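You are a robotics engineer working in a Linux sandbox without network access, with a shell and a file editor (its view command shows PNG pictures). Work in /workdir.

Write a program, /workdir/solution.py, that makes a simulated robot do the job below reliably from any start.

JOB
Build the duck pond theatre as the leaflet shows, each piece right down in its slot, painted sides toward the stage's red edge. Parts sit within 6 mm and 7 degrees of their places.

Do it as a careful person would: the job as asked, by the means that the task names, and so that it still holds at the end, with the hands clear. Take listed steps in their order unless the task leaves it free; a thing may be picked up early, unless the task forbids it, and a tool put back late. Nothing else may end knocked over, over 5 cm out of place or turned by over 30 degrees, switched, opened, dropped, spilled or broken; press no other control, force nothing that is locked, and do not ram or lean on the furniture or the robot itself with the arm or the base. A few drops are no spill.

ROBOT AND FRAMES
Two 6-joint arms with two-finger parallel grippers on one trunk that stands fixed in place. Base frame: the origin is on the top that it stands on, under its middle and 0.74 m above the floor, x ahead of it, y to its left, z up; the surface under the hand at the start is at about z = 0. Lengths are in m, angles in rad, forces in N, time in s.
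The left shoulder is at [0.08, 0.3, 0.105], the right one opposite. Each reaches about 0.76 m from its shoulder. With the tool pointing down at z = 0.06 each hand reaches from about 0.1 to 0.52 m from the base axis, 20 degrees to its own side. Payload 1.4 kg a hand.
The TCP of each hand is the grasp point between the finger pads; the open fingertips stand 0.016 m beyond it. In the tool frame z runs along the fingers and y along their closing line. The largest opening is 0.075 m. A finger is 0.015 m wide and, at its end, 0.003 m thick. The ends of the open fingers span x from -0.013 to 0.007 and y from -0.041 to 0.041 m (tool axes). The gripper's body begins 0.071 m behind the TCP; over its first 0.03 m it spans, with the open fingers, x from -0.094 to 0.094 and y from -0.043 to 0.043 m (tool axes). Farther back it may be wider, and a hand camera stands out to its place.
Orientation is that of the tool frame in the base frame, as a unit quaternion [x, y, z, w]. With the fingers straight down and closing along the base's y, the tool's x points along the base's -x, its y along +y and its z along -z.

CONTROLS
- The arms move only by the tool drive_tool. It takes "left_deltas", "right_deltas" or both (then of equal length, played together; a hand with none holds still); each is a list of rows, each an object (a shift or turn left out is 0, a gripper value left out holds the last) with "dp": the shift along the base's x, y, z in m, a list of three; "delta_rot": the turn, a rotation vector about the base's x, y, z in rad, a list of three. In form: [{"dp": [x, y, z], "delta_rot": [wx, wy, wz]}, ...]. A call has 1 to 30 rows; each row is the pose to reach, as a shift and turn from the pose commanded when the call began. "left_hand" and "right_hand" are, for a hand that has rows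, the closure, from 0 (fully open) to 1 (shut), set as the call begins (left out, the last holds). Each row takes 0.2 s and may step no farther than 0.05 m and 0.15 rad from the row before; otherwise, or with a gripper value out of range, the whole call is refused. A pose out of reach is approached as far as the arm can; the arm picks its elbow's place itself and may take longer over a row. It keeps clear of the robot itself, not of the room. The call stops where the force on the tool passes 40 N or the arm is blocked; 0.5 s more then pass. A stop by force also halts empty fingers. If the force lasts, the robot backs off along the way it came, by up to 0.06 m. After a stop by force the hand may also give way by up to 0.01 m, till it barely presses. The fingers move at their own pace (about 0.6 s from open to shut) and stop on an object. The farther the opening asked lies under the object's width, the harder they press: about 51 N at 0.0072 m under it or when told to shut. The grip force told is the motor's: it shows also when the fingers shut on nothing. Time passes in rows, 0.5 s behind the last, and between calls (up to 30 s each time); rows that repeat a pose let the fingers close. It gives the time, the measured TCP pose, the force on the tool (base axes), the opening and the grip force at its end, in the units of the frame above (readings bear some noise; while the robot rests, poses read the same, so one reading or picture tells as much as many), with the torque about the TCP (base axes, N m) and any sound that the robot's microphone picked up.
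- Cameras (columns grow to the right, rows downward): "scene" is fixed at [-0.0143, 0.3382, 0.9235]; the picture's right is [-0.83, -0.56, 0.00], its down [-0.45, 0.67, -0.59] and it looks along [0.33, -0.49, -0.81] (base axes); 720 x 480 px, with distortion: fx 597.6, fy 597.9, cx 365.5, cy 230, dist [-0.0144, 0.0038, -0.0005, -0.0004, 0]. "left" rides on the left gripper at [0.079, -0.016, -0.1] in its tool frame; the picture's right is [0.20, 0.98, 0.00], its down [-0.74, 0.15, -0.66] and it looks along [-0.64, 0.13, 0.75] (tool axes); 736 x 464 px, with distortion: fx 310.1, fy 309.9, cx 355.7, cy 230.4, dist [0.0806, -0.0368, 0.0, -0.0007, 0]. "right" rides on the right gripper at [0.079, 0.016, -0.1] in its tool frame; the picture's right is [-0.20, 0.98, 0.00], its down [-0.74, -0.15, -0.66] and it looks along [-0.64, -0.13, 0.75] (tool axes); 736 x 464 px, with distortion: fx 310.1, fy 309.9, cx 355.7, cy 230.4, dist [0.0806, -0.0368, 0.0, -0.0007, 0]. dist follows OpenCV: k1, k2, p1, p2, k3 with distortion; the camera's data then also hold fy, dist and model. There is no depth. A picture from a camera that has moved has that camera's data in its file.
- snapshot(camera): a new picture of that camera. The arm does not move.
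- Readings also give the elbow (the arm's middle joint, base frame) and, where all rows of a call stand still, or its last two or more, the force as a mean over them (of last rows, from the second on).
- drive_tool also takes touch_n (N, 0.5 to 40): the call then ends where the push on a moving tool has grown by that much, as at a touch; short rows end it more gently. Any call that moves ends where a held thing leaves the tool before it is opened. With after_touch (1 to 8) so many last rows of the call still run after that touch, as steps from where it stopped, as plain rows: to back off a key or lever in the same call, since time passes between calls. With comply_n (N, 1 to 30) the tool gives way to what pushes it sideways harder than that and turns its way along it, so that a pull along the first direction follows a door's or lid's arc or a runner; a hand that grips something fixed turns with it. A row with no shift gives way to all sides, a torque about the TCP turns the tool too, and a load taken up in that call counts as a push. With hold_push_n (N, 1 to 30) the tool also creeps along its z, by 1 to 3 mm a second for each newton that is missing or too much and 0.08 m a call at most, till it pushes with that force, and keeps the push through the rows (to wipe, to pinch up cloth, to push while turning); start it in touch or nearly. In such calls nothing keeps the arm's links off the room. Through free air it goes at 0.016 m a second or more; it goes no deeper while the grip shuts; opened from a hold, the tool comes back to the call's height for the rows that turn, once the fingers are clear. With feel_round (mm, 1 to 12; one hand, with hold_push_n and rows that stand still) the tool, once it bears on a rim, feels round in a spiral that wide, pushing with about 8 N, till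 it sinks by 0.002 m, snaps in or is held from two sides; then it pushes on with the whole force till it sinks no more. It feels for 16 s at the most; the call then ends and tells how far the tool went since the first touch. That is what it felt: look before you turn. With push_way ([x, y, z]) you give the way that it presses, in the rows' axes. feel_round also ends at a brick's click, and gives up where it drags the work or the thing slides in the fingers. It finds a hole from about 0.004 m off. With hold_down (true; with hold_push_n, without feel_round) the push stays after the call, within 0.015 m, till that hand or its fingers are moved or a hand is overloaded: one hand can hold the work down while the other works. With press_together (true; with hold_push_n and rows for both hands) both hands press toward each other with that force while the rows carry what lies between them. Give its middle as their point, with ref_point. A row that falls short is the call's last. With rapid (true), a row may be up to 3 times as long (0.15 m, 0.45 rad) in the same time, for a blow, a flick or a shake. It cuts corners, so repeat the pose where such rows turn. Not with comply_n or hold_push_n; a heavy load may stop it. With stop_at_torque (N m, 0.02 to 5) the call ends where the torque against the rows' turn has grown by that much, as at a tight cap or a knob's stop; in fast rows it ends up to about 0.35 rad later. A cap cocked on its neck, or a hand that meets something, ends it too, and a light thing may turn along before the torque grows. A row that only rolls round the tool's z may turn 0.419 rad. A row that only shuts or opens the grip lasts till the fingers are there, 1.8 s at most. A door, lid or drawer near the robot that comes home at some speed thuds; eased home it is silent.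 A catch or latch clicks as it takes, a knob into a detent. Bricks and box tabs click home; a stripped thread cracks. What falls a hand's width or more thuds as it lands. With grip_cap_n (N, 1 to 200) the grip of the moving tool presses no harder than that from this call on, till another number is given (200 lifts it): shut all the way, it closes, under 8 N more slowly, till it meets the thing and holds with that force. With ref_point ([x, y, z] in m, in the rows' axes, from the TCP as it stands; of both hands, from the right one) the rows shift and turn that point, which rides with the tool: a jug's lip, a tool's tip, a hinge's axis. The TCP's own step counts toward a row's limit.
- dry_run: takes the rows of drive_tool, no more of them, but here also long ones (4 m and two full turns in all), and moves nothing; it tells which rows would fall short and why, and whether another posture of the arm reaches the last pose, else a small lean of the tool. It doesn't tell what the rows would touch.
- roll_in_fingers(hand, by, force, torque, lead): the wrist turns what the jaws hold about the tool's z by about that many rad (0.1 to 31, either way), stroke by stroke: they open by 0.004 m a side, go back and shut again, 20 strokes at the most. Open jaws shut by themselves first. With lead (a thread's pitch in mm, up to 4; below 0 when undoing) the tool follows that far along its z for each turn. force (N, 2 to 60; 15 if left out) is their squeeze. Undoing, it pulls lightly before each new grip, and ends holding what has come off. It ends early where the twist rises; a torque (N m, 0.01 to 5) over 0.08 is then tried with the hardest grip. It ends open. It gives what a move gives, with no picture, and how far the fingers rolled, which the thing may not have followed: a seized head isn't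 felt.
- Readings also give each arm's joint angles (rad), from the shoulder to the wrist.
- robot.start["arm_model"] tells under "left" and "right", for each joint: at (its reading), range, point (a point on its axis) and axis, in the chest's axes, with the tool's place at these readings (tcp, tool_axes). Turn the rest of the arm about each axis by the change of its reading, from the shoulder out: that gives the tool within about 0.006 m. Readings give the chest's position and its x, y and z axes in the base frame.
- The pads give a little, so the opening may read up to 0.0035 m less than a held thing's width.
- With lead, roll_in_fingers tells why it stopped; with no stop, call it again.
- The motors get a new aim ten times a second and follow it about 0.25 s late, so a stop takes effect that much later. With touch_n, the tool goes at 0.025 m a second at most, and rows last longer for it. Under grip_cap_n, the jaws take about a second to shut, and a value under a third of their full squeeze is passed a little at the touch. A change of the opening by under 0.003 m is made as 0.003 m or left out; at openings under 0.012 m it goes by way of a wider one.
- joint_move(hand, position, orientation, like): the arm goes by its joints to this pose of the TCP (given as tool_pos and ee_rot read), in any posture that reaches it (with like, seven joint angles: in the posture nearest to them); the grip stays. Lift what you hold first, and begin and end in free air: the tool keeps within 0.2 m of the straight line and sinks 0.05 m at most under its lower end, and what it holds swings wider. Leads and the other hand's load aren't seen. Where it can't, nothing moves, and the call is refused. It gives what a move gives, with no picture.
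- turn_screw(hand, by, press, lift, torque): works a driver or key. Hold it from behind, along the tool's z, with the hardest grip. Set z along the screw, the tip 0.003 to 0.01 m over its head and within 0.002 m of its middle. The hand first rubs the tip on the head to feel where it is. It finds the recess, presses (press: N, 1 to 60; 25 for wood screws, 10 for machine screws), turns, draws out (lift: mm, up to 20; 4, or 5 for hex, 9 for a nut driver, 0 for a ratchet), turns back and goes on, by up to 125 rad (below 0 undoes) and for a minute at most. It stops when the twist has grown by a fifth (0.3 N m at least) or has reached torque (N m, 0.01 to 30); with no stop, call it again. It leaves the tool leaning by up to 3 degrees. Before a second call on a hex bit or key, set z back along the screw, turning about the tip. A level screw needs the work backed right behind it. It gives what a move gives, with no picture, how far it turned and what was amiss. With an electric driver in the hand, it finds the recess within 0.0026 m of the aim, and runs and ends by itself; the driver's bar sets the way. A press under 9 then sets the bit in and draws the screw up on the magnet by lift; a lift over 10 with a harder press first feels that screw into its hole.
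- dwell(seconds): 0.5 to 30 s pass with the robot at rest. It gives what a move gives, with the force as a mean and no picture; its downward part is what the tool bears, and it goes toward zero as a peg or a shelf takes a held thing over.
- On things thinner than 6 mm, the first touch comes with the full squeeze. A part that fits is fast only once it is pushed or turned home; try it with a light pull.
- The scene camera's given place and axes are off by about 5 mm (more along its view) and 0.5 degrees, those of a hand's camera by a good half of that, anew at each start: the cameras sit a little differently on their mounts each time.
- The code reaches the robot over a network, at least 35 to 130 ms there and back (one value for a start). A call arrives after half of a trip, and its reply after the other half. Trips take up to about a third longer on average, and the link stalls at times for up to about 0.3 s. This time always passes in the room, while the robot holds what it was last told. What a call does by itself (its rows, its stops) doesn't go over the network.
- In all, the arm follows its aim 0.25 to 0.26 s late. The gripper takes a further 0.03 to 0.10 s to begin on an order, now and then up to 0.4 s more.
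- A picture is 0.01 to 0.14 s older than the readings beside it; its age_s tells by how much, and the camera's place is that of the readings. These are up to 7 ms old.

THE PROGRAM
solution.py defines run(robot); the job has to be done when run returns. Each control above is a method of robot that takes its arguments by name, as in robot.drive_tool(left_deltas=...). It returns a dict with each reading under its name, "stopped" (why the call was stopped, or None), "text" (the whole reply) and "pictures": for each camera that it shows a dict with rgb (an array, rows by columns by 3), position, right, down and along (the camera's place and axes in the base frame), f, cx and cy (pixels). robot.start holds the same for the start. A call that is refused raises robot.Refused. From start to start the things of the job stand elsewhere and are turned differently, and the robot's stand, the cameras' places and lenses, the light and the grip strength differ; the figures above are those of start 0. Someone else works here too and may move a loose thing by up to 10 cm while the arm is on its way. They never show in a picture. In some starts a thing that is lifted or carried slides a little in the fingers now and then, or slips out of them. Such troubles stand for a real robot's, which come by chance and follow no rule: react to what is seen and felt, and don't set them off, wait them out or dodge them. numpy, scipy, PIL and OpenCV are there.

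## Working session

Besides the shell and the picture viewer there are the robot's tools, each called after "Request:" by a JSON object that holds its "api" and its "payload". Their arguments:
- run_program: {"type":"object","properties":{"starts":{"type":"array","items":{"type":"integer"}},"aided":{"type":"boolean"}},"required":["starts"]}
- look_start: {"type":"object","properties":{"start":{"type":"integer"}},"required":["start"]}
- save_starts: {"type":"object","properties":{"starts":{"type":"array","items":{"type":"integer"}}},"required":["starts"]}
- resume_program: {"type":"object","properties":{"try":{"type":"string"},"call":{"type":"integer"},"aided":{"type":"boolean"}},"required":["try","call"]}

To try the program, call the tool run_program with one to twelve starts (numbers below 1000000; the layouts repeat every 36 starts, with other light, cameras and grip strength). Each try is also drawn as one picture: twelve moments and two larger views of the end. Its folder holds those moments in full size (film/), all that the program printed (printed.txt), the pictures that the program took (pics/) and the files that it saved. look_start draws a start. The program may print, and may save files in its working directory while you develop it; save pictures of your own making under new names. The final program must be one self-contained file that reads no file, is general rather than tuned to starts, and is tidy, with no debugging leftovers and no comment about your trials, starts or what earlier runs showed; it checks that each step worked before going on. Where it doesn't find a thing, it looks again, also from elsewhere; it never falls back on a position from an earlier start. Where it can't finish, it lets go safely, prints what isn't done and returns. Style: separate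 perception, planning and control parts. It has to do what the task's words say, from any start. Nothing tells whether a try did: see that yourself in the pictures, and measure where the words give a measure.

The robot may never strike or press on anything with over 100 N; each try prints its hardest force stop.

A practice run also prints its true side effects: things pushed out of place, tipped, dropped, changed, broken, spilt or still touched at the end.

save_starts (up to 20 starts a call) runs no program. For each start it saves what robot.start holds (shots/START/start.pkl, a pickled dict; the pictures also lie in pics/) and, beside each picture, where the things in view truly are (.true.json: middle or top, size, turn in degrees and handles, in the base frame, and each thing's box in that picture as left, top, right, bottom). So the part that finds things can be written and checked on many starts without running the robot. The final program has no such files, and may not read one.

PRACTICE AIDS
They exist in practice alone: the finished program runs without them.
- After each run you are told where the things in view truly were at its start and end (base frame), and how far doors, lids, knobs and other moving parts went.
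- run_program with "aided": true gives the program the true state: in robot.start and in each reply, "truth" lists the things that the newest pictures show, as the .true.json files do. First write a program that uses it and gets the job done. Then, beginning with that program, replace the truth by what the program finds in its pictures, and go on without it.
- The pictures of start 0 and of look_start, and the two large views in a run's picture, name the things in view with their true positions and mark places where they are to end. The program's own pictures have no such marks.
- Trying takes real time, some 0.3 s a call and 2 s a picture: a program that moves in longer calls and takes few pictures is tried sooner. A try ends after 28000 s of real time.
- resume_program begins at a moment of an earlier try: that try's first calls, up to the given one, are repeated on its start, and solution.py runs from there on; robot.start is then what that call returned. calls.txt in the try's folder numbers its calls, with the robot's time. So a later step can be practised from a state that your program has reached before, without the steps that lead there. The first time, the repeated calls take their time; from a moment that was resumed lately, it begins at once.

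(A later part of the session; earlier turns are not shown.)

Request:
{"api": "run_program", "payload": {"starts": [0,1,8,9]}}

```text
start 0: the program ran to its end; ended at 11 s after 6 calls; force stops 0; side effects: none; picture: runs/013_start0/film.png
truly, at the start (base frame, m): sky flat middle [0.459, 0.107, 0.088], turned -90.0 degrees; hill flat middle [0.459, -0.427, 0.056], turned -90.0 degrees; apple tree middle [0.389, 0.162, 0.073], turned -90.0 degrees; cherry tree middle [0.389, 0.052, 0.073], turned -90.0 degrees; long wave strip middle [0.389, -0.427, 0.032], turned -90.0 degrees; mother duck middle [0.319, 0.161, 0.046], turned -90.0 degrees; duckling middle [0.319, 0.046, 0.034], turned -90.0 degrees; duckling middle [0.319, -0.364, 0.034], turned -90.0 degrees; short wave strip middle [0.254, 0.107, 0.026], turned -90.0 degrees; reed clump middle [0.319, -0.435, 0.046], turned -90.0 degrees; reed clump middle [0.319, -0.5, 0.046], turned -90.0 degrees; card sun middle [0.196, 0.107, 0.059], turned -90.0 degrees; curtain pillar middle [0.254, -0.382, 0.087], turned -90.0 degrees; curtain pillar middle [0.254, -0.472, 0.087], turned -90.0 degrees; star arch middle [0.439, -0.16, 0.029], turned -90.0 degrees
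truly, at the end (base frame, m): sky flat middle [0.459, 0.107, 0.088], turned -90.0 degrees; hill flat middle [0.459, -0.427, 0.056], turned -90.0 degrees; apple tree middle [0.389, 0.162, 0.073], turned -90.0 degrees; cherry tree middle [0.389, 0.052, 0.073], turned -90.0 degrees; long wave strip middle [0.389, -0.427, 0.032], turned -90.0 degrees; mother duck middle [0.319, 0.161, 0.046], turned -90.0 degrees; duckling middle [0.319, 0.046, 0.034], turned -90.0 degrees; duckling middle [0.319, -0.364, 0.034], turned -90.0 degrees; short wave strip middle [0.254, 0.107, 0.026], turned -90.0 degrees; reed clump middle [0.319, -0.435, 0.046], turned -90.0 degrees; reed clump middle [0.319, -0.5, 0.046], turned -90.0 degrees; card sun middle [0.196, 0.107, 0.059], turned -90.0 degrees; curtain pillar middle [0.254, -0.382, 0.087], turned -90.0 degrees; curtain pillar middle [0.254, -0.472, 0.087], turned -90.0 degrees; star arch middle [0.439, -0.16, 0.029], turned -90.0 degrees
    look 2 scene b:791/0.88 stage:616/0.91 [ 1.2 -1.6 2.7 -1.8 1. -4.3] [-0.1 -0.  0. -0.2 -0.3 -0.3]
    look 4 left b:57/0.98 b:56/0.77 [-2.4 -0.4 0.4 -0.4 -2.2 1.8]
!! 6 drive_tool None ["left hand out of reach, approached as far as the arm can: row 26 (row 26: the arm can't take that pose from this posture; short by 0.03 m and 0.105 rad)", "left joints allow a turn about the tool's z of: [0.0, 0.0]"]
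Traceback (most recent call last):
  File "/workdir/dev/rig.py", line 35, in run
    spy.b=b=Builder(spy); job(b,spy)
                          ~~~^^^^^^^
  File "solution.py", line 4, in job
    b.prepare()
    ~~~~~~~~~^^
  File "/workdir/dev/_all.py", line 1744, in prepare
    self.park(hand)
    ~~~~~~~~~^^^^^^
  File "/workdir/dev/_all.py", line 1714, in park
    self.go(hand, self.PARKED)
    ~~~~~~~^^^^^^^^^^^^^^^^^^^
  File "/workdir/dev/_all.py", line 1710, in go
    self.arms[hand].travel(space, path)
    ~~~~~~~~~~~~~~~~~~~~~~^^^^^^^^^^^^^
  File "/workdir/dev/_all.py", line 1610, in travel
    self.send(rows + rows[-1:])
    ~~~~~~~~~^^^^^^^^^^^^^^^^^^
  File "/workdir/dev/_all.py", line 1590, in send
    raise Trouble("the %s arm stopped: %s" % (self.hand, reply["stopped"] or "out of reach"))
lib.Trouble: the left arm stopped: out of reach
calls 6 real 11 in calls 8 cpu 3

start 1: the program ran to its end; ended at 774 s after 344 calls; force stops 0; side effects: flat duckling is still touched; picture: runs/013_start1/film.png
truly, at the start (base frame, m): sky flat middle [0.459, 0.107, 0.088], turned -90.0 degrees; hill flat middle [0.459, -0.427, 0.056], turned -90.0 degrees; apple tree middle [0.389, 0.162, 0.073], turned -90.0 degrees; cherry tree middle [0.389, 0.052, 0.073], turned -90.0 degrees; long wave strip middle [0.389, -0.427, 0.032], turned -90.0 degrees; mother duck middle [0.319, 0.161, 0.046], turned -90.0 degrees; duckling middle [0.319, 0.046, 0.034], turned -90.0 degrees; duckling middle [0.319, -0.364, 0.034], turned -90.0 degrees; short wave strip middle [0.254, 0.107, 0.026], turned -90.0 degrees; reed clump middle [0.319, -0.435, 0.046], turned -90.0 degrees; reed clump middle [0.319, -0.5, 0.046], turned -90.0 degrees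; card sun middle [0.196, 0.107, 0.059], turned -90.0 degrees; curtain pillar middle [0.254, -0.382, 0.087], turned -90.0 degrees; curtain pillar middle [0.254, -0.472, 0.087], turned -90.0 degrees; star arch middle [0.439, -0.16, 0.029], turned -90.0 degrees
truly, at the end (base frame, m): sky flat middle [0.363, -0.16, 0.093], turned -90.0 degrees; hill flat middle [0.331, -0.16, 0.061], turned -90.0 degrees; apple tree middle [0.306, -0.094, 0.078], turned -90.0 degrees; cherry tree middle [0.303, -0.227, 0.078], turned -90.0 degrees; long wave strip middle [0.275, -0.16, 0.037], turned -90.0 degrees; mother duck middle [0.247, -0.117, 0.051], turned -90.0 degrees; duckling middle [0.247, -0.175, 0.039], turned -90.0 degrees; duckling middle [0.319, -0.364, 0.034], turned -90.0 degrees; short wave strip middle [0.254, 0.107, 0.026], turned -90.0 degrees; reed clump middle [0.319, -0.435, 0.046], turned -90.0 degrees; card sun middle [0.368, -0.211, 0.161], turned -90.0 degrees; curtain pillar middle [0.254, -0.382, 0.087], turned -90.0 degrees; curtain pillar middle [0.254, -0.472, 0.087], turned -90.0 degrees; star arch middle [0.439, -0.16, 0.029], turned -90.0 degrees; theatre stage middle [0.277, -0.16, 0.019], turned -90.0 degrees; theatre board middle [0.324, -0.16, 0.03], turned -90.0 degrees
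0.2 0. ] [-0.1 -0.5 0.1 0.5 0.4 -1.6]
    look 336 right b:90/1.00 stage:656/0.73 first:68/0.38 [-0.2 0.1 0.1 -0.  0.9 0.3] [-0.1 -0.  0.  0.2 0.2 0. ] [-0.2 0.1 0.3 -0.8 0.1 -0.7]
    look 336 right b:90/1.00 stage:656/0.73 first:68/0.38 [-0.2 0.1 0.1 -0.  0.9 0.3] [-0.1 -0.  0.  0.2 0.2 0. ] [-0.2 0.1 0.3 -0.8 0.1 -0.7]
    look 336 right b:90/1.00 stage:656/0.73 first:68/0.38 [-0.2 0.1 0.1 -0.  0.9 0.3] [-0.1 -0.  0.  0.2 0.2 0. ] [-0.2 0.1 0.3 -0.8 0.1 -0.7]
    look 336 right b:90/1.00 stage:655/0.72 [-0.2 0.1 0.1 -0.1 0.9 0.3] [-0.1 -0.  0.  0.2 0.2 0. ]
  [337] settle [-0.6 -0.9 -1.1 -1.7  4.5 -0.5] trim
  [338] settle [-0.4 -0.4 -0.2  1.4  1.  -0.1] trim
  [339] plunged [-0.6 -0.6  7.5 -0.6 -0.6  7.5] 0
    look 341 left b:242/0.66 stage:457/0.98 first:28/0.54 [-0. -0. -0.1 -0.4 0.2 -0.4] [ 0.1 -0.1 0. -0.1 0.2 -0.1] [ 0.  0.3 0.2 -0.5 0.1 -0.3]
    look 341 left b:242/0.66 stage:457/0.98 first:28/0.54 [-0. -0. -0.1 -0.4 0.2 -0.4] [ 0.1 -0.1 0. -0.1 0.2 -0.1] [ 0.  0.3 0.2 -0.5 0.1 -0.3]
    look 341 left b:242/0.66 stage:457/0.98 first:28/0.54 [-0. -0. -0.1 -0.4 0.2 -0.4] [ 0.1 -0.1 0. -0.1 0.2 -0.1] [ 0.  0.3 0.2 -0.5 0.1 -0.3]
    look 341 left b:242/0.66 stage:458/0.97 [-0. -0. -0.1 -0.4 0.2 -0.4] [ 0.1 -0.1 0. -0.1 0.2 -0.1]
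    look 342 right b:93/0.96 stage:606/0.75 first:56/0.25 [ 0.2 -0.  0.  0. -0.7 0.5] [-0.2 0.1 0. -0.  0.1 -0.2] [ 0.3 -0.1 0.1 -2.1 -1.5 0.2]
    look 342 right b:93/0.96 stage:606/0.74 first:55/0.25 [ 0.2 -0.  0.  0. -0.7 0.5] [-0.2 0.1 0. -0.  0.1 -0.2] [ 0.3 -0.2 0.1 -2.7 -1.  0.4]
    look 342 right b:93/0.96 stage:606/0.74 first:56/0.25 [ 0.2 -0.  0.  0. -0.7 0.5] [-0.2 0.1 0. -0.  0.2 -0.2] [ 0.3 -0.1 0.1 -2.4 -1.6 0.2]
    look 342 right b:93/0.96 stage:607/0.74 [ 0.2 -0.  0.  0. -0.7 0.5] [-0.2 0.1 0. -0.  0.1 -0.2]
  [342] sunk [ 0.3 -0.3  0.   0.2 -0.3  0.1] False
Trying again: the first duckling is not down in its seat
FAILED first duckling
== [342] end t=761 cpu=120
Traceback (most recent call last):
  File "/workdir/dev/rig.py", line 35, in run
    spy.b=b=Builder(spy); job(b,spy)
                          ~~~^^^^^^^
  File "solution.py", line 11, in job
    for h in HANDS: b.park(h)
                    ~~~~~~^^^
  File "/workdir/dev/_all.py", line 1714, in park
    self.go(hand, self.PARKED)
    ~~~~~~~^^^^^^^^^^^^^^^^^^^
  File "/workdir/dev/_all.py", line 1709, in go
    raise Trouble("no free path for the %s arm" % hand)
lib.Trouble: no free path for the right arm
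calls 344 real 902 in calls 763 cpu 138

start 8: the program ran to its end; ended at 894 s after 400 calls; force stops 0; side effects: flat duckling is still touched; picture: runs/013_start8/film.png
truly, at the start (base frame, m): sky flat middle [0.509, 0.107, 0.088], turned -90.0 degrees; hill flat middle [0.509, -0.427, 0.056], turned -90.0 degrees; apple tree middle [0.439, 0.162, 0.073], turned -90.0 degrees; cherry tree middle [0.439, 0.052, 0.073], turned -90.0 degrees; long wave strip middle [0.439, -0.427, 0.032], turned -90.0 degrees; mother duck middle [0.369, 0.161, 0.046], turned -90.0 degrees; duckling middle [0.369, 0.046, 0.034], turned -90.0 degrees; duckling middle [0.369, -0.364, 0.034], turned -90.0 degrees; short wave strip middle [0.304, 0.107, 0.026], turned -90.0 degrees; reed clump middle [0.369, -0.435, 0.046], turned -90.0 degrees; reed clump middle [0.369, -0.5, 0.046], turned -90.0 degrees; card sun middle [0.246, 0.107, 0.059], turned -90.0 degrees; curtain pillar middle [0.304, -0.382, 0.087], turned -90.0 degrees; curtain pillar middle [0.304, -0.472, 0.087], turned -90.0 degrees; star arch middle [0.489, -0.16, 0.029], turned -90.0 degrees; theatre stage middle [0.327, -0.16, 0.019], turned -90.0 degrees
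truly, at the end (base frame, m): sky flat middle [0.413, -0.16, 0.093], turned -90.0 degrees; hill flat middle [0.381, -0.16, 0.061], turned -90.0 degrees; apple tree middle [0.356, -0.095, 0.078], turned -90.0 degrees; cherry tree middle [0.353, -0.227, 0.078], turned -90.0 degrees; long wave strip middle [0.325, -0.16, 0.037], turned -90.0 degrees; mother duck middle [0.297, -0.116, 0.051], turned -90.0 degrees; duckling middle [0.297, -0.175, 0.039], turned -90.0 degrees; duckling middle [0.297, -0.219, 0.039], turned -91.0 degrees; short wave strip middle [0.304, 0.107, 0.026], turned -90.0 degrees; reed clump middle [0.369, -0.435, 0.046], turned -90.0 degrees; reed clump middle [0.369, -0.5, 0.046], turned -90.0 degrees; card sun middle [0.418, -0.211, 0.161], turned -90.0 degrees; curtain pillar middle [0.304, -0.382, 0.087], turned -90.0 degrees; curtain pillar middle [0.304, -0.472, 0.087], turned -90.0 degrees; star arch middle [0.489, -0.16, 0.029], turned -90.0 degrees; theatre stage middle [0.326, -0.16, 0.019], turned -90.0 degrees
[ 0. -0. -0.  0.5 0.3 0.6] [-0.6 0.4 0.4 -4.6 -5.2 -0.8]
    look 391 right b:91/0.98 stage:813/0.72 secon:71/0.35 [-0.3 0.1 0.2 -0.8 1.5 1.4] [ 0. -0. -0.  0.5 0.3 0.6] [-0.6 0.4 0.4 -4.6 -5.2 -0.8]
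    look 391 right b:91/0.98 stage:812/0.71 secon:71/0.35 [-0.3 0.1 0.2 -0.8 1.5 1.4] [ 0. -0. -0.  0.5 0.3 0.6] [-0.6 0.4 0.4 -4.6 -5.2 -0.8]
    look 391 right b:91/0.98 stage:813/0.72 [-0.3 0.1 0.2 -0.8 1.5 1.4] [ 0. -0. -0.  0.6 0.3 0.6]
  [392] settle [-0.7 -0.  -0.4 -3.2  3.2  0.9] trim
  [393] settle [ 0.7 -0.5  1.2 -0.  -3.9 10.9] trim
  [394] settle [ 0.6 -1.   0.7 -0.7 -2.2  3.3] trim
  [395] settle [-0.1  0.4 -0.4 -3.6  2.1 11.8] trim
  [396] plunged [0.3 0.3 7.1 0.5 0.3 7.2] 0
    look 398 left b:714/0.91 stage:674/0.80 secon:66/0.41 [-0.1 -0. -0.  0.  0.3 -0.8] [-0.1 -0.1 0.1 -0.4 -0.1 -1.1] [-0. -0.5 0.9 -2.8 -0.7 -2.4]
    look 398 left b:714/0.91 stage:674/0.80 secon:66/0.41 [-0.1 -0. -0.  0.  0.3 -0.8] [-0.1 -0.1 0.1 -0.4 -0.1 -1.1] [-0. -0.5 0.9 -2.8 -0.7 -2.4]
    look 398 left b:714/0.91 stage:674/0.80 secon:66/0.41 [-0.1 -0. -0.  0.  0.3 -0.8] [-0.1 -0.1 0.1 -0.4 -0.1 -1.1] [-0. -0.5 0.9 -2.8 -0.7 -2.4]
    look 398 left b:714/0.92 stage:673/0.80 [-0.1 -0. -0. -0.  0.2 -0.8] [-0. -0.1 0.1 -0.4 -0.1 -1.1]
    look 399 right b:93/0.97 stage:773/0.68 secon:59/0.29 [-0.1 -0.2 0.4 -2.4 -0.6 -0.4] [ 0.  0.1 -0.  0.7 0.3 1.5] [-0.2 -0.2 0.1 -3.3 -0.6 -1.1]
    look 399 right b:93/0.97 stage:773/0.68 secon:59/0.31 [-0.1 -0.2 0.4 -2.4 -0.6 -0.4] [ 0.  0.1 -0.  0.7 0.3 1.5] [-0.3 -0.4 -0.1 -6.3 0.4 -1.2]
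    look 399 right b:93/0.97 stage:773/0.68 secon:57/0.23 [-0.1 -0.2 0.4 -2.4 -0.6 -0.4] [ 0.  0.1 -0.  0.7 0.3 1.5] [-0.2 -0.3 -0. -3.3 -1. -1.6]
    look 399 right b:93/0.97 stage:772/0.68 [-0.1 -0.2 0.4 -2.4 -0.6 -0.4] [ 0.  0.1 -0.  0.7 0.3 1.5]
  [399] sunk [ 0.  -0.1 -0.2 -0.  -0.1 -0.1] False
Trying again: the second duckling is not down in its seat
FAILED second duckling
== [399] end t=885 cpu=146
Traceback (most recent call last):
  File "/workdir/dev/rig.py", line 35, in run
    spy.b=b=Builder(spy); job(b,spy)
                          ~~~^^^^^^^
  File "solution.py", line 11, in job
    for h in HANDS: b.park(h)
                    ~~~~~~^^^
  File "/workdir/dev/_all.py", line 1714, in park
    self.go(hand, self.PARKED)
    ~~~~~~~^^^^^^^^^^^^^^^^^^^
  File "/workdir/dev/_all.py", line 1709, in go
    raise Trouble("no free path for the %s arm" % hand)
lib.Trouble: no free path for the right arm
calls 400 real 1064 in calls 899 cpu 164

start 9: the program ran to its end; ended at 1717 s after 865 calls; force stops 0; side effects: none; picture: runs/013_start9/film.png
truly, at the start (base frame, m): sky flat middle [0.459, 0.207, 0.088], turned -90.0 degrees; hill flat middle [0.459, -0.327, 0.056], turned -90.0 degrees; apple tree middle [0.389, 0.262, 0.073], turned -90.0 degrees; cherry tree middle [0.389, 0.152, 0.073], turned -90.0 degrees; long wave strip middle [0.389, -0.327, 0.032], turned -90.0 degrees; mother duck middle [0.319, 0.261, 0.046], turned -90.0 degrees; duckling middle [0.319, 0.146, 0.034], turned -90.0 degrees; duckling middle [0.319, -0.264, 0.034], turned -90.0 degrees; short wave strip middle [0.254, 0.207, 0.026], turned -90.0 degrees; reed clump middle [0.319, -0.335, 0.046], turned -90.0 degrees; reed clump middle [0.319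, -0.4, 0.046], turned -90.0 degrees; card sun middle [0.196, 0.207, 0.059], turned -90.0 degrees; curtain pillar middle [0.254, -0.281, 0.087], turned -90.0 degrees; curtain pillar middle [0.254, -0.372, 0.087], turned -90.0 degrees; star arch middle [0.439, -0.06, 0.029], turned -90.0 degrees; theatre board middle [0.324, -0.06, 0.03], turned -90.0 degrees
truly, at the end (base frame, m): sky flat middle [0.364, -0.059, 0.093], turned -90.0 degrees; hill flat middle [0.332, -0.06, 0.061], turned -90.0 degrees; apple tree middle [0.307, 0.007, 0.078], turned -90.0 degrees; cherry tree middle [0.304, -0.126, 0.078], turned -90.0 degrees; long wave strip middle [0.276, -0.06, 0.037], turned -90.0 degrees; mother duck middle [0.248, -0.016, 0.051], turned -90.0 degrees; duckling middle [0.248, -0.075, 0.039], turned -90.0 degrees; duckling middle [0.248, -0.119, 0.039], turned -90.0 degrees; short wave strip middle [0.254, 0.207, 0.026], turned -90.0 degrees; reed clump middle [0.219, 0.016, 0.051], turned -90.0 degrees; reed clump middle [0.22, -0.136, 0.051], turned -90.0 degrees; card sun middle [0.369, -0.11, 0.161], turned -90.0 degrees; curtain pillar middle [0.193, 0.048, 0.092], turned -90.0 degrees; curtain pillar middle [0.194, -0.168, 0.092], turned -89.0 degrees; star arch middle [0.194, -0.06, 0.177], turned -90.0 degrees
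-0.1 0.  0.1 0.3 0.9 0.9] [-0.1 0.1 0.  0.1 0.8 -0.1]
    look 859 right b:202/0.86 stage:283/0.84 arch:244/0.41 left :83/0.47 right:0/0.00 [ 0.2 0.  0.1 0.3 -2.3 -1.7] [-0.3 0.1 0.  0.2 -0.1 0.2] [ 0.6 -0.1 -0.3 -1. -14.2 -1.9] [-0.1 0.  0.1 0.3 0.9 0.9] [-0.1 0.1 0.  0.1 0.8 -0.1]
    look 859 right b:202/0.86 stage:283/0.84 arch:244/0.41 left :83/0.47 right:0/0.00 [ 0.2 0.  0.1 0.3 -2.3 -1.7] [-0.3 0.1 0.  0.2 -0.1 0.2] [ 0.6 -0.1 -0.3 -1. -14.2 -1.9] [-0.1 0.  0.1 0.3 0.9 0.9] [-0.1 0.1 0.  0.1 0.8 -0.1]
    look 859 right b:202/0.87 stage:281/0.86 left :81/0.48 right:0/0.00 [ 0.2 0.  0.1 0.3 -2.2 -1.5] [-0.2 0.  0.  0.2 -0.1 0.2] [-0.1 0.  0.  0.2 1.  0.7] [-0.1 0.1 0.  0.1 0.6 -0.1]
    look 859 right b:202/0.87 stage:281/0.86 left :81/0.48 right:0/0.00 [ 0.2 0.  0.1 0.3 -2.2 -1.5] [-0.2 0.  0.  0.2 -0.1 0.2] [-0.1 0.  0.  0.2 1.  0.7] [-0.1 0.1 0.  0.1 0.6 -0.1]
    look 859 right b:202/0.87 stage:281/0.86 left :81/0.48 right:0/0.00 [ 0.2 0.  0.1 0.3 -2.2 -1.5] [-0.2 0.  0.  0.2 -0.1 0.2] [-0.1 0.  0.  0.2 1.  0.7] [-0.1 0.1 0.  0.1 0.6 -0.1]
    look 859 right b:202/0.87 stage:282/0.85 right:0/0.00 [ 0.2 0.  0.1 0.3 -2.2 -1.5] [-0.2 0.  0.  0.2 -0.1 0.1] [-0.1 0.1 0.  0.1 0.6 -0.1]
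  [859] sunk [-1.2 -0.4  1.4 -0.1 -0.4 -0.1] True
    look 862 left b:591/0.96 stage:411/0.75 arch:468/0.77 left :200/0.79 right:80/0.93 [-0.  0. -0.  0.1 0.2 -0.1] [ 0.1 0.1 0. -0. -0.1 0.1] [-0.3 0.2 -0. -1.5 8.2 4.9] [ 0.  0. -0.1 -0.5 -4.2 -3.4] [ 0.1 0. -0. -0.5 3.2 -0.6]
    look 863 right b:281/0.89 stage:313/0.87 arch:262/0.70 left :73/0.42 right:0/0.00 [-0.  0.1 -0.1 -0.3 -0.4 -1.6] [-0.2 0.  0.  0.2 -0.2 0.2] [ 0.8 -0.1 -0.2 -0.9 -27.5 -2.3] [-0.1 0.  0.1 -0. -0.6 1.3] [-0.1 0.1 -0.  0.2 0.5 0.1]
    look 863 right b:281/0.89 stage:313/0.87 arch:262/0.70 left :73/0.42 right:0/0.00 [-0.  0.1 -0.1 -0.3 -0.4 -1.6] [-0.2 0.  0.  0.2 -0.2 0.2] [ 0.8 -0.1 -0.2 -0.9 -27.5 -2.3] [-0.1 0.  0.1 -0. -0.6 1.3] [-0.1 0.1 -0.  0.2 0.5 0.1]
    look 863 right b:281/0.89 stage:313/0.87 arch:262/0.70 left :73/0.42 right:0/0.00 [-0.  0.1 -0.1 -0.3 -0.4 -1.6] [-0.2 0.  0.  0.2 -0.2 0.2] [ 0.8 -0.1 -0.2 -0.9 -27.5 -2.3] [-0.1 0.  0.1 -0. -0.6 1.3] [-0.1 0.1 -0.  0.2 0.5 0.1]
    look 863 right b:281/0.89 stage:313/0.87 arch:261/0.69 right:0/0.00 [-0.  0. -0.1 -0.3 -0.5 -1.5] [-0.2 0.  0.  0.2 -0.2 0.2] [ 0.8 -0.1 -0.2 -0.8 -27.5 -2.1] [-0.  0.1 -0.  0.2 0.6 0. ]
  [863] left [-0.6 -0.4  0.9  0.1 -0.4 -0.1] True
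== [863] end t=1704 cpu=235
calls 865 real 2147 in calls 1913 cpu 236
```

```bash
cd /workdir; for s in 1 8 9; do echo "#### $s"; grep -E "==|Trying|FAILED|!!|plunged|pushed|sunk|left \[|grip|shut|grasp" runs/013_start$s/printed.txt | grep -v look | cut -c1-170; done | head -330
```

```text
#### 1
== [28] sky t=65 cpu=10
  [28] grasp sky left [ 0.  -0.8 -0.6] [  0.   0. 103.]
  [34] shut [-0.1 -0.2  0.3 -5.7 -5.8  1.2] 0.0033
  [36] grip [ 0.2 -0.1 -0.5  2.   7.1 -0.1]
  [51] plunged [-0.3 -0.   8.1 -1.1 -0.   8. ] 0
  [54] sunk [-0.   0.3  1.2  0.2  0.3  1. ] True
  [58] left [ 0.1  0.6 -0.1  0.   0.6 -0. ] True
== [58] sun t=125 cpu=18
  [58] grasp sun right [ 0.   0.6 -0.8] [ 0.   0.  -0.3]
  [69] shut [-0.4 -0.7 -1.4 -7.   4.  -0.5] 0.0099
  [72] grip [-0.4  0.  -0.9  0.4 -0.   0.8]
  [83] plunged [-5.5  0.1 16.5 -5.7  0.1 16.4] 0
  [91] plunged [-1.1  0.2 12.  -1.4  0.2 12. ] 0
  [97] plunged [-1.   1.1  5.8 -0.9  1.1  5.7] 0
  [98] pushed [-0.5  0.4 -0.3 -0.5  0.4 -0.3]
  [101] sunk [-0.5  0.6  0.2 -0.5  0.6  0.1] True
  [105] left [ 0.2  0.6 -0.   0.1  0.6 -0.1] True
== [105] hill t=219 cpu=30
  [105] grasp hill right [ 0.  0. -1.] [ 0.  33.  69.6]
  [114] shut [-0.3  0.4 -1.6  2.1  7.9  0.4] 0.0031
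  [116] grip [ 0.4 -0.3 -1.9  5.8  2.3  0.9]
  [127] plunged [-1.  -0.   4.9 -0.4 -0.   4.7] 0
  [130] sunk [-0.1 -0.   0.6 -0.3 -0.   0.4] True
  [134] left [-0.1 -0.   0.3 -0.2 -0.   0.2] True
== [134] apple tree t=285 cpu=40
  [134] grasp apple tree left [ 0.  -0.3 -0.9] [ 0.  0. 64.]
  [142] shut [-0.4 -0.1  0.1  3.3 -1.  -2.4] 0.0036
  [144] grip [ -1.7   0.4  -0.2  -5.9 -28.    2.6]
Trying again: the apple tree has moved in the fingers
  [169] plunged [0.1 0.1 7.9 0.  0.1 7.9] 0
  [172] sunk [-0.1 -0.   0.1  0.  -0.   0.1] True
  [176] left [ 0.1  0.2 -0.1  0.1  0.2  0. ] True
== [176] cherry tree t=384 cpu=56
  [176] grasp cherry tree right [ 0.   0.3 -0.9] [  0.  -10.5  91.5]
  [188] shut [ -0.9  -1.9  -4.2 -14.1   5.8   2.6] 0.0033
  [190] grip [-4.1 -0.3 -2.9  3.7 -4.2 -3.2]
  [201] plunged [-0.5  0.2  7.3 -0.1  0.2  7.4] 0
  [204] sunk [-0.9 -0.   1.2 -0.7 -0.   1.1] True
  [208] left [-0.1 -0.5  0.1 -0.  -0.5  0.1] True
== [208] long wave t=454 cpu=67
  [208] grasp long wave right [ 0.   0.3 -0.9] [ 0.  0. 18.]
  [216] shut [-0.1 -0.1 -0.4  2.8  3.7  2. ] 0.0032
  [219] grip [-0.1  0.  -0.6 -1.5  0.5 -2.7]
  [232] plunged [-0.3 -0.1  6.7 -0.3 -0.1  6.7] 0
  [235] sunk [-0.2 -0.2  0.4 -0.2 -0.2  0.3] True
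  [239] left [-0.3  0.1  0.6 -0.1  0.1  0.3] True
== [239] mother duck t=523 cpu=77
  [239] grasp mother duck left [ 0.  -0.2 -1. ] [ 0.   2.2 18.7]
  [249] shut [ 0.5 -0.   0.2 -1.1 -2.8  0.3] 0.0034
  [251] grip [ 1.5 -0.2 -0.8  5.3 11.4 -0.8]
  [261] plunged [-0.3  0.6  5.5 -0.2  0.6  5.5] 0
  [264] sunk [ 0.2 -0.3  3.6  0.4 -0.3  3.7] True
  [268] left [-0.1 -0.7 -0.  -0.  -0.7  0. ] True
== [268] first duckling t=591 cpu=87
  [268] grasp first duckling right [ 0.  0. -1.] [ 0.  -2.3 13.4]
Trying again: the first duckling is not where it was
  [274] grasp first duckling right [ 0.  0. -1.] [ 0.  -2.3 13.4]
Trying again: the first duckling is not where it was
  [276] grasp first duckling right [ 0.  0. -1.] [ 0.  -2.3 13.4]
Trying again: the first duckling is not where it was
  [278] grasp first duckling right [ 0.  0. -1.] [ 0.  -2.3 13.4]
Trying again: the first duckling is not where it was
  [280] grasp first duckling right [ 0.  0. -1.] [ 0.  -2.3 13.4]
Trying again: the first duckling is not where it was
  [282] grasp first duckling right [ 0.  0. -1.] [ 0.  -2.3 13.4]
Trying again: the first duckling is not where it was
  [284] grasp first duckling right [ 0.  0. -1.] [ 0.  -2.3 13.4]
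  [292] shut [ 0.3 -0.3  1.2  1.3 -0.7 -2.2] 0.0035
  [294] grip [-0.   0.   1.5 -0.   2.6 -0. ]
  [306] plunged [ 0.1 -0.7  7.1  0.1 -0.7  7.1] 0
  [309] sunk [-0.2 -0.5  0.1 -0.2 -0.5  0.1] False
Trying again: the first duckling is not down in its seat
  [323] plunged [-0.4 -0.4  6.1 -0.4 -0.4  6.1] 0
  [326] sunk [-0.2 -0.5  0.4 -0.2 -0.5  0.4] False
Trying again: the first duckling is not down in its seat
  [339] plunged [-0.6 -0.6  7.5 -0.6 -0.6  7.5] 0
  [342] sunk [ 0.3 -0.3  0.   0.2 -0.3  0.1] False
Trying again: the first duckling is not down in its seat
FAILED first duckling
== [342] end t=761 cpu=120
#### 8
== [28] sky t=61 cpu=10
  [28] grasp sky left [ 0.  -0.9 -0.5] [  0.   0. 114.]
  [34] shut [-0.8  0.9  0.5  0.1 -4.9 11.3] 0.0034
  [37] grip [-0.5 -0.1  0.3  4.5  4.9  2. ]
  [49] plunged [-0.5  0.6  8.8 -0.6  0.6  8.4] 0
  [52] sunk [0.2 0.6 1.2 0.  0.6 1. ] True
  [56] left [ 0.4  0.5 -0.   0.2  0.5  0. ] True
== [56] sun t=118 cpu=18
  [56] grasp sun right [ 0.   0.6 -0.8] [ 0.   0.  -0.3]
  [67] shut [-0.7 -0.1 -1.5 -1.1 -0.   4.6] 0.0099
  [70] grip [-0.8  0.1 -1.1 -1.8  5.3  2.4]
  [85] plunged [-5.2 -0.3 17.5 -5.2 -0.3 17.4] 0
  [92] plunged [-1.4 -0.1 11.  -1.6 -0.1 11. ] 0
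  [97] plunged [-2.1  0.9  2.3 -2.   0.9  2.2] 0
  [100] sunk [-0.1  0.8 -0.  -0.   0.8 -0. ] True
  [104] left [-0.3  0.6 -0.1 -0.3  0.6 -0.1] True
== [104] hill t=214 cpu=30
  [104] grasp hill right [ 0.  -0.2 -1. ] [  0.  -44.   50.6]
  [114] shut [ 0.9 -0.3  3.9 -0.9 -5.7 -3.7] 0.0031
  [116] grip [-0.4  0.8  2.1 -9.4 -0.6 -4.6]
  [116] grasp hill left [ 0.  -0.8 -0.6] [ 0. 88. 57.]
  [128] shut [ 0.3  0.2  0.4  0.3 -5.1  3.7] 0.0034
  [147] plunged [-0.6  1.1  6.4 -0.5  1.1  6.4] 0
  [150] sunk [-0.3  0.4  0.2 -0.1  0.4  0.3] True
  [154] left [-0.3  0.4  0.4  0.1  0.4  0.3] True
== [154] apple tree t=333 cpu=48
  [154] grasp apple tree left [ 0.  -0.5 -0.9] [ 0.  0. 64.]
  [161] shut [-0.4 -0.2 -0.5 -0.7  0.3 -3.6] 0.0037
  [163] grip [ 1.2  0.1 -1.  -3.4 13.8 -1.5]
  [177] plunged [-0.1  0.6  5.4  0.1  0.6  5.1] 0
  [180] sunk [-0.3 -2.5  0.2 -0.2 -2.5  1. ] True
  [184] left [-0.  -1.6 -0.4  0.1 -1.6 -0.1] True
== [184] cherry tree t=398 cpu=59
  [184] grasp cherry tree left [ 0.  -0.6 -0.8] [ 0.  26.4 73.2]
  [191] shut [ 0.3  0.7 -1.7  1.6  4.1  3.5] 0.0034
  [194] grip [-1.8  0.  -0.9 -0.  -1.6  0. ]
  [210] plunged [ 0.4 -0.3 10.5  0.2 -0.3 10.6] 0
  [211] pushed [ 0.4 -0.4  8.5  0.3 -0.4  8.6]
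  [214] sunk [ 0.1 -0.7  0.1  0.  -0.7  0.1] True
  [218] left [ 0.1 -0.6 -0.1  0.1 -0.6 -0. ] True
== [218] long wave t=470 cpu=72
  [218] grasp long wave right [ 0.   0.3 -0.9] [ 0.  0. 18.]
  [229] shut [-0.   2.1 -2.   5.4  7.   3.1] 0.0031
  [232] grip [ 0.1 -0.  -3.7  1.1  7.4  0.1]
  [244] plunged [-0.3 -0.6  8.2 -0.1 -0.6  8.3] 0
  [247] sunk [-0.5  0.7  1.5 -0.2  0.7  1.4] True
  [251] left [-0.2  0.7  0.4  0.   0.7  0.4] True
== [251] mother duck t=548 cpu=81
  [251] grasp mother duck left [ 0.  -0.3 -0.9] [ 0.   2.2 18.7]
  [260] shut [ 0.5  0.6  0.4  2.3  1.7 -0.5] 0.0034
  [263] grip [-0.5  0.   0.5 -0.  -2.3  0. ]
  [275] plunged [ 0.5 -0.5  6.8  0.4 -0.5  7. ] 0
  [278] sunk [ 0.3 -0.4  0.1  0.3 -0.4  0.4] True
  [282] left [ 0.1 -0.8  0.2 -0.1 -0.8  0.4] True
== [282] first duckling t=622 cpu=93
  [282] grasp first duckling left [ 0.  -0.5 -0.9] [ 0.   1.3 16.4]
Trying again: the first duckling is not where it was
  [286] grasp first duckling left [ 0.  -0.5 -0.9] [ 0.   1.3 16.4]
Trying again: the first duckling is not where it was
  [288] grasp first duckling left [ 0.  -0.5 -0.9] [ 0.   1.3 16.4]
  [295] shut [-0.   0.8 -0.2  0.8 -2.8 -0.9] 0.0037
  [298] grip [-0.5  0.   0.2 -2.5  0.  -1. ]
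  [313] plunged [ 0.7 -0.9  7.3  0.4 -0.9  7.4] 0
  [316] sunk [ 0.4 -0.6 -0.3  0.3 -0.6 -0.2] True
  [320] left [ 0.  -0.8 -0.1  0.1 -0.8  0.1] True
== [320] second duckling t=699 cpu=108
  [320] grasp second duckling right [ 0.  0. -1.] [ 0.  -2.3 13.4]
Trying again: the second duckling is not where it was
  [326] grasp second duckling right [ 0.  0. -1.] [ 0.  -2.3 13.4]
Trying again: the second duckling is not where it was
  [328] grasp second duckling right [ 0.  0. -1.] [ 0.  -2.3 13.4]
Trying again: the second duckling is not where it was
  [330] grasp second duckling right [ 0.  0. -1.] [ 0.  -2.3 13.4]
Trying again: the second duckling is not where it was
  [332] grasp second duckling right [ 0.  0. -1.] [ 0.  -2.3 13.4]
Trying again: the second duckling is not where it was
  [334] grasp second duckling right [ 0.  0. -1.] [ 0.  -2.3 13.4]
  [341] shut [-0.2 -0.2 -1.1  0.7 -4.1 -3. ] 0.0034
  [343] grip [-0.2  0.  -1.2 -0.   0.8 -0. ]
Trying again: the second duckling has moved in the fingers
  [364] plunged [ 0.1 -0.1  7.8  0.1 -0.1  7.9] 0
  [367] sunk [-0.1 -0.2  1.1 -0.1 -0.2  1.1] False
Trying again: the second duckling is not down in its seat
Trying again: the second duckling has moved in the fingers
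  [396] plunged [0.3 0.3 7.1 0.5 0.3 7.2] 0
  [399] sunk [ 0.  -0.1 -0.2 -0.  -0.1 -0.1] False
Trying again: the second duckling is not down in its seat
FAILED second duckling
== [399] end t=885 cpu=146
#### 9
== [28] sky t=60 cpu=10
  [28] grasp sky right [ 0.   0.9 -0.3] [  0. -11. 125.]
  [39] shut [0.6 0.6 0.9 7.7 6.6 9.1] 0.0035
  [42] grip [ 2.  -0.3 -0.7  1.3  5.5 -2.4]
  [57] plunged [-1.3  1.7 12.6 -1.7  1.8 11.8] 0
  [58] pushed [-1.1  1.  12.3 -1.4  1.  11.6]
  [65] plunged [-1.   1.6 11.7 -0.8  1.6 11.7] 1
  [66] pushed [-0.2  1.2 11.9  0.   1.2 11.2]
  [76] plunged [-0.6  0.7 11.8 -0.2  0.7 11.6] 2
  [77] pushed [ 1.3 -0.9  7.   0.9 -0.9  7.2]
  [80] sunk [0.5 0.3 1.7 0.6 0.3 1.8] True
  [84] left [ 0.5  0.2 -0.5  0.6  0.2 -0.5] True
== [84] sun t=155 cpu=18
  [84] grasp sun right [ 0.   0.6 -0.8] [ 0.   0.  -0.3]
  [94] shut [ 1.3  1.3  0.6  0.8 -5.4 -3.5] 0.0099
  [97] grip [ 1.9 -0.  -0.4 -2.5  2.5  0.8]
  [108] plunged [-6.1 -0.2 16.1 -6.3 -0.2 16. ] 0
  [112] plunged [ 4.6  2.2 19.2  4.5  2.2 18.9] 0
  [113] pushed [ 4.3  0.7 15.   4.2  0.7 14.9]
  [123] plunged [ 1.8 -0.  14.5  1.8 -0.  14.5] 1
  [124] pushed [ 0.7 -0.1 12.6  0.6 -0.1 12.5]
  [135] plunged [-1.3 -0.1  9.6 -1.2 -0.1  9.4] 0
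  [136] pushed [0.3 0.  8.7 0.2 0.  8.6]
  [147] plunged [-0.4  1.9  9.  -0.4  1.9  8.6] 1
  [148] pushed [0.9 0.8 8.3 1.  0.8 8.1]
  [154] plunged [0.5 0.4 8.9 0.6 0.4 8.7] 2
  [155] pushed [0.4 0.5 8.5 0.4 0.5 8.2]
  [161] plunged [1.1 0.9 8.8 0.9 0.9 8.6] 3
  [162] pushed [1.3 0.7 8.4 1.3 0.7 8.1]
  [170] plunged [3.2 2.4 9.7 3.1 2.4 9.5] 4
  [171] pushed [2.8 1.8 9.6 2.8 1.8 9.2]
  [177] plunged [2.7 1.1 9.6 2.6 1.1 9.4] 5
  [178] pushed [2.4 0.8 9.5 2.5 0.8 9.1]
Trying again: the sun does not go in
  [192] plunged [-3.8  0.3 19.4 -4.   0.3 19.4] 0
  [202] plunged [ 2.9  0.8 14.8  2.7  0.8 14.5] 0
  [203] pushed [ 0.6  0.3 13.1  0.6  0.3 12.9]
  [213] plunged [ 1.5  0.3 14.6  1.2  0.3 14.7] 1
  [214] pushed [ 1.7  0.3 15.   1.6  0.3 14.8]
  [220] plunged [ 0.8  0.8 12.9  0.7  0.8 12.9] 2
  [221] pushed [ 0.9  0.3 13.   0.9  0.3 12.8]
  [226] plunged [-0.   1.1 14.8 -0.2  1.1 14.8] 3
  [227] pushed [ 0.2  0.4 15.6  0.2  0.5 15.3]
  [237] plunged [-2.5  3.2 15.7 -2.4  3.2 15.6] 4
  [238] pushed [-0.   1.8 15.9  0.   1.8 15.6]
  [248] plunged [ 2.   0.2 19.8  2.1  0.3 19.5] 5
  [249] pushed [ 1.8  1.4 19.9  1.8  1.4 19.6]
Trying again: the sun does not go in
  [266] plunged [-6.3 -1.3 17.7 -6.4 -1.3 17.8] 0
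  [274] plunged [-0.8 -0.2 13.8 -1.  -0.2 13.6] 0
  [275] pushed [-1.2  0.2 13.8 -1.2  0.2 13.6]
  [285] plunged [ 4.9  0.6 14.8  4.7  0.6 14.6] 1
  [286] pushed [ 2.3  0.6 14.7  2.3  0.6 14.5]
  [293] plunged [ 0.7  0.6 12.3  0.5  0.6 12.1] 2
Trying again: the sun has moved in the fingers
  [309] plunged [-4.7  0.3 17.4 -4.9  0.3 17.4] 0
  [319] plunged [-1.4  1.  11.8 -1.6  1.  11.8] 0
  [327] plunged [-0.5  0.7  4.6 -0.5  0.7  4.6] 0
  [330] sunk [-0.3  0.5  0.1 -0.3  0.5  0. ] True
  [334] left [-0.6  0.5  0.  -0.5  0.5  0.1] True
== [334] hill t=608 cpu=71
  [334] grasp hill right [ 0.   0.2 -1. ] [ 0.  66.  69.6]
  [341] shut [ 0.4 -0.8 -1.7  1.7  0.8  1.6] 0.0031
  [343] grip [-0.6 -0.1 -2.7  0.3  8.3 -1.9]
  [359] plunged [-1.8 -1.7 12.2 -1.7 -1.7 12.3] 0
  [360] pushed [-2.2 -1.2 12.1 -2.1 -1.2 11.9]
  [370] plunged [-0.5 -1.6 10.1 -1.1 -1.6  9.8] 1
  [371] pushed [-1.3 -1.1 10.  -1.6 -1.1  9.9]
  [374] sunk [-0.6 -2.9  8.3 -0.8 -2.8 12.9] True
Trying again: the hill is not down in its seat
  [387] plunged [ 0.1  0.2  9.  -0.   0.2  9.1] 0
  [390] sunk [-0.2 -0.4  0.2  0.  -0.4  0.1] True
  [394] left [-0.1 -0.4  0.1  0.1 -0.4  0. ] True
== [394] apple tree t=727 cpu=84
  [394] grasp apple tree left [ 0.  -0.2 -1. ] [ 0.  0. 64.]
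  [403] shut [ 0.3  0.1 -1.2 -1.3 -1.3  1. ] 0.0036
  [405] grip [ -0.7  -0.1  -2.1   1.4 -10.4   0.4]
  [415] plunged [-0.4  0.4  6.9 -0.2  0.4  7. ] 0
  [418] sunk [-0.3  0.1  0.3 -0.3  0.1  0.4] True
  [422] left [-0.2 -0.2 -0.  -0.2 -0.2  0.1] True
== [422] cherry tree t=790 cpu=93
  [422] grasp cherry tree left [ 0.  -0.5 -0.9] [ 0.   0.  73.2]
  [431] shut [ 0.7  0.4 -0.5  2.1 -2.1 -1.1] 0.0032
  [433] grip [-0.8 -0.2 -0.4  2.5 -6.7 -0.7]
  [444] plunged [ 0.9 -1.9 12.3  1.3 -1.9 12.4] 0
  [445] pushed [ 0.8 -2.2 12.   0.9 -2.2 12.3]
  [456] plunged [ 0.2  0.  11.   0.3  0.  11. ] 1
  [457] pushed [ 0.7 -0.6  7.6  0.8 -0.6  7.6]
  [460] sunk [ 0.4 -2.5  0.4  0.4 -2.5  1. ] True
  [464] left [ 0.3 -1.9  0.3  0.4 -1.9  1. ] True
== [464] long wave t=874 cpu=105
  [464] grasp long wave right [ 0.   0.3 -0.9] [ 0.  0. 18.]
  [476] shut [  0.1  -0.6   1.9  -4.6 -10.8   1.5] 0.0034
  [478] grip [ 0.3  0.   2.  -1.3 -0.8  0.4]
  [490] plunged [0.1 0.5 9.  0.1 0.5 8.6] 0
  [493] sunk [ 0.3 -0.5  1.6  0.2 -0.5  1.3] True
  [497] left [-0.2 -0.2  0.3 -0.  -0.2  0.2] True
== [497] mother duck t=948 cpu=114
  [497] grasp mother duck left [ 0.  0. -1.] [ 0.   2.2 14. ]
  [505] shut [-0.  -0.   0.3 -1.5 -0.7 -2.9] 0.0032
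  [507] grip [  0.7  -0.   -0.9  -2.4 -10.6  -1.7]
  [517] plunged [-0.4  1.9 12.1 -0.5  1.9 12.2] 0
  [518] pushed [-0.6  2.  11.8 -0.7  2.  11.7]
  [528] plunged [-1.3  1.2 12.9 -1.3  1.2 12.7] 1
  [529] pushed [-1.7  1.  12.6 -1.7  1.  12.5]
  [534] plunged [ 1.1 -0.2 10.   1.1 -0.2 10.2] 2
  [535] pushed [ 0.9 -0.4  6.6  0.9 -0.4  6.8]
  [538] sunk [ 0.4 -0.6  1.2  0.4 -0.6  1.4] True
  [542] left [-0.2 -0.7  0.2 -0.  -0.7  0.4] True
== [542] first duckling t=1032 cpu=125
  [542] grasp first duckling left [ 0.  -0.2 -1. ] [ 0.   1.3 16.4]
  [553] shut [ 0.4 -0.4 -1.8 -1.7 -0.1 -1.1] 0.0034
  [555] grip [ 0.5 -0.2 -2.4  7.  11.  -1.5]
!! 557 drive_tool None ['right hand out of reach, approached as far as the arm can: row 14 (row 14: joint 4 at its end (1 is at the shoulder); short by 0.009 m and 0.035 
Trying again: the right arm stopped: out of reach
  [572] plunged [ 0.8 -1.3 12.9  0.9 -1.3 13. ] 0
  [573] pushed [-0.7  0.1  6.6 -0.7  0.1  6.7]
  [576] sunk [ 0.1 -0.1  2.3  0.1 -0.1  2.3] True
  [580] left [-0.3 -0.3  0.1 -0.1 -0.3  0.2] True
== [580] second duckling t=1118 cpu=139
  [580] grasp second duckling right [ 0.  0. -1.] [ 0.  -2.3 13.4]
  [591] shut [ 0.   0.4 -0.4  1.1 -0.7  3.5] 0.0035
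  [593] grip [ 0.5  0.  -0.5 -0.   1.1  0. ]
  [604] plunged [-0.  -0.3  6.5 -0.  -0.3  6.4] 0
  [607] sunk [0.3 0.3 0.9 0.4 0.3 0.8] False
Trying again: the second duckling is not down in its seat
  [622] plunged [-1.3 -1.7 12.5 -1.2 -1.7 12.5] 0
  [623] pushed [-1.4 -1.6 12.7 -1.3 -1.6 12.7]
  [631] plunged [0.3 0.4 8.7 0.3 0.4 8.7] 1
  [634] sunk [-0.1  0.2  1.7  0.   0.2  1.7] False
Trying again: the second duckling is not down in its seat
  [649] plunged [ 0.1 -0.1  8.5 -0.1 -0.1  8.4] 0
  [652] sunk [ 0.2 -0.1 -0.2  0.2 -0.1 -0.2] True
  [656] left [-0.1 -0.1  0.1 -0.1 -0.1  0.3] True
== [656] left reed t=1279 cpu=163
  [656] grasp left reed right [ 0.  0. -1.] [ 0.   0.  14.5]
  [665] shut [-0.  -0.1 -1.   0.6 -4.7 -3.9] 0.0031
  [667] grip [-0.1  0.  -1.1 -0.   0.9 -0. ]
  [682] plunged [ 0.2 -0.8  7.2  0.4 -0.8  7. ] 0
  [685] sunk [-0.1 -0.3  0.1 -0.1 -0.3  0.1] True
  [689] left [-0.  -0.2 -0.1  0.  -0.2 -0.1] True
== [689] right reed t=1350 cpu=172
  [689] grasp right reed right [ 0.  0. -1.] [ 0.   0.  14.5]
  [699] shut [ 0.3  1.1 -0.7  0.4 -7.2  2.7] 0.0031
  [701] grip [ 1.6  0.  -1.2  0.3  5.   1.7]
  [714] plunged [ 0.1 -0.2  8.1  0.  -0.2  8.1] 0
  [717] sunk [-0.1 -0.5  0.4 -0.1 -0.5  0.2] True
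  [721] left [-0.  -0.4 -0.  -0.  -0.4 -0.1] True
== [721] short wave t=1417 cpu=180
  [721] grasp short wave left [ 0.  0. -1.] [ 0.   9.2 14.5]
Trying again: the short wave is not where it was
  [725] grasp short wave left [ 0.  0. -1.] [ 0.   9.2 14.5]
Trying again: the short wave is not where it was
  [727] grasp short wave left [ 0.  0. -1.] [ 0.   9.2 14.5]
Trying again: the short wave is not where it was
  [729] grasp short wave left [ 0.  0. -1.] [ 0.   9.2 14.5]
Trying again: the short wave is not where it was
  [731] grasp short wave left [ 0.  0. -1.] [ 0.   9.2 14.5]
```

View /workdir/runs/013_start9/film.png

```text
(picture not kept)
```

```bash
cd /workdir; s=9; grep -E "==|Trying|FAILED|!!|plunged|pushed|sunk|left \[|grip|shut|grasp" runs/013_start$s/printed.txt | grep -v look | cut -c1-170 | tail -32; cat dev/show.py; grep -E "look (27[1-3]|30[1-9]) " runs/013_start1/printed.txt | cut -c1-100 | uniq; grep -E "look (72[2-5]) " runs/013_start9/printed.txt | cut -c1-100|uniq; grep -n "!!" runs/013_start*/printed.txt
```

```text
Trying again: the short wave is not where it was
FAILED short wave
== [743] left pillar t=1461 cpu=198
  [743] grasp left pillar right [ 0.   0.2 -1. ] [ 0.  0. 64.]
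  [753] shut [ -2.6  -2.9   4.2 -11.9   2.4   0.2] 0.0095
  [755] grip [ -2.2  -2.4   3.6  31.1 -27.7   3.5]
  [766] plunged [-1.1 -3.  12.7 -1.  -3.  12.7] 0
  [767] pushed [-0.8 -3.  12.5 -0.8 -3.  12.5]
  [771] plunged [-0.9 -2.2 12.6 -1.  -2.2 12.7] 1
  [772] pushed [-1.2 -1.9 12.8 -1.2 -1.9 12.8]
  [780] plunged [-0.6 -2.8 12.9 -0.5 -2.8 12.9] 2
  [781] pushed [-1.  -2.9 12.7 -1.  -2.9 12.8]
  [786] plunged [-1.4 -1.2 12.7 -1.4 -1.2 12.8] 3
  [787] pushed [-1.6 -1.1 13.2 -1.5 -1.1 13. ]
  [793] plunged [ 0.7 -0.6  6.6  0.7 -0.6  6.8] 4
  [796] sunk [ 0.2 -0.3  0.1  0.3 -0.3  0.3] True
  [800] left [ 0.3 -0.1  0.1  0.4 -0.1  0.1] True
== [800] right pillar t=1565 cpu=209
  [800] grasp right pillar right [ 0.   0.3 -0.9] [ 0.  -3.  21.3]
  [810] shut [ 0.   0.1 -0.3  0.5 -5.2 -4.7] 0.0091
  [812] grip [ 0.  -0.  -0.4  1.8 -6.3 -0.9]
  [823] plunged [-0.   0.5  8.3 -0.1  0.5  8.2] 0
  [826] sunk [-0.  -0.4 -0.  -0.  -0.4 -0.1] True
  [830] left [-0.1 -0.3  0.   0.4 -0.3  0.1] True
== [830] arch t=1629 cpu=218
  [830] grasp arch right [ 0.   0.3 -0.9] [ 0.   0.  16.4]
  [839] shut [ 0.1  0.1  0.4 -0.6 -0.8 -0.8] 0.0121
  [842] grip [ 0.4  0.2  0.6 -6.4  4.8 -0.7]
  [856] plunged [-0.9 -0.5  0.2 -0.6 -0.5  2.7] 0
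  [859] sunk [-1.2 -0.4  1.4 -0.1 -0.4 -0.1] True
  [863] left [-0.6 -0.4  0.9  0.1 -0.4 -0.1] True
== [863] end t=1704 cpu=235
import sys,glob,cv2,numpy as np
run,_,st=sys.argv[1].partition('.'); d=sorted(glob.glob('/workdir/runs/%03d_start%s'%(int(run),st or '*')))[0]; cols=int(sys.argv[2]); ims=[]
for n in sys.argv[3:]: ims.append(cv2.resize(cv2.imread(d+'/fits/%04d.jpg'%int(n)),(1472,928)))
while len(ims)%cols: ims.append(ims[0]*0)
im=np.vstack([np.hstack(ims[i:i+cols]) for i in range(0,len(ims),cols)]); f=min(1,1700/im.shape[1])
cv2.imwrite('/workdir/pics/a.png',cv2.resize(im,None,fx=f,fy=f,interpolation=cv2.INTER_AREA))
    look 301 left b:532/0.94 stage:641/0.75 first:81/0.57 [ 0.1 -0. -0.1 -0.2 -0.8 -0.3] [ 0. -0.  0
    look 302 right b:93/0.97 stage:668/0.75 first:71/0.28 [-0.1 -0.  0.3 -1.4 -0.1 -0.8] [-0.1 0.  0
    look 302 right b:93/0.97 stage:670/0.75 [-0.1 -0.1 0.2 -1.4 -0.1 -0.8] [-0.1 0.  0.  0.5 0.2 0.2
    look 308 left b:521/0.95 stage:636/0.74 first:54/0.35 [ 0. -0. -0.1 -0.2 0.2 -0.4] [ 0.2 0.  0. 
    look 308 left b:521/0.95 stage:636/0.74 first:54/0.37 [ 0. -0. -0.1 -0.2 0.2 -0.4] [ 0.2 0.  0. 
    look 308 left b:521/0.95 stage:636/0.74 first:54/0.39 [ 0. -0. -0.1 -0.2 0.2 -0.4] [ 0.2 0.  0. 
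    look 308 left b:521/0.95 stage:636/0.73 [ 0. -0. -0.1 -0.2 0.2 -0.4] [ 0.2 0.  0.  0.1 -0.1 0.9]
    look 309 right b:93/0.96 stage:594/0.74 first:52/0.23 [ 0.1 0.1 0. -0.3 0.4 1.6] [-0.4 -0.  0.  
    look 309 right b:93/0.96 stage:594/0.73 first:52/0.21 [ 0.1 0.1 0. -0.3 0.4 1.6] [-0.4 -0.  0.  
    look 309 right b:93/0.96 stage:594/0.74 [ 0.1 0.1 0. -0.3 0.4 1.6] [-0.4 -0.  0.  0.3 0.3 -0.5]
    look 725 left b:1095/0.92 stage:28/0.89 short:233/0.50 [ 0.2 -0.4 0.5 0.5 0. -1.8] [-0. -0.  0. 
    look 725 left b:1095/0.92 stage:28/0.89 short:235/0.47 [ 0.2 -0.4 0.5 0.5 0. -1.8] [-0. -0.  0. 
    look 725 left b:1095/0.92 stage:28/0.89 short:233/0.50 [ 0.2 -0.4 0.5 0.5 0. -1.8] [-0. -0.  0. 
    look 725 left b:1095/0.92 stage:28/0.89 [ 0.2 -0.4 0.5 0.5 0. -1.8] [-0. -0.  0.  0.2 0.  0.2]
runs/013_start0/printed.txt:3:!! 6 drive_tool None ["left hand out of reach, approached as far as the arm can: row 26 (row 26: the arm can't take that pose from this posture; short by 0.03 m and 0.105 rad)", "left joints allow a turn about the tool's z of: [0.0, 0.0]"]
runs/013_start9/printed.txt:685:!! 557 drive_tool None ['right hand out of reach, approached as far as the arm can: row 14 (row 14: joint 4 at its end (1 is at the shoulder); short by 0.009 m and 0.035 rad)', "right joints allow a turn about the tool's z of: [0.0, 0.0]"]
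```

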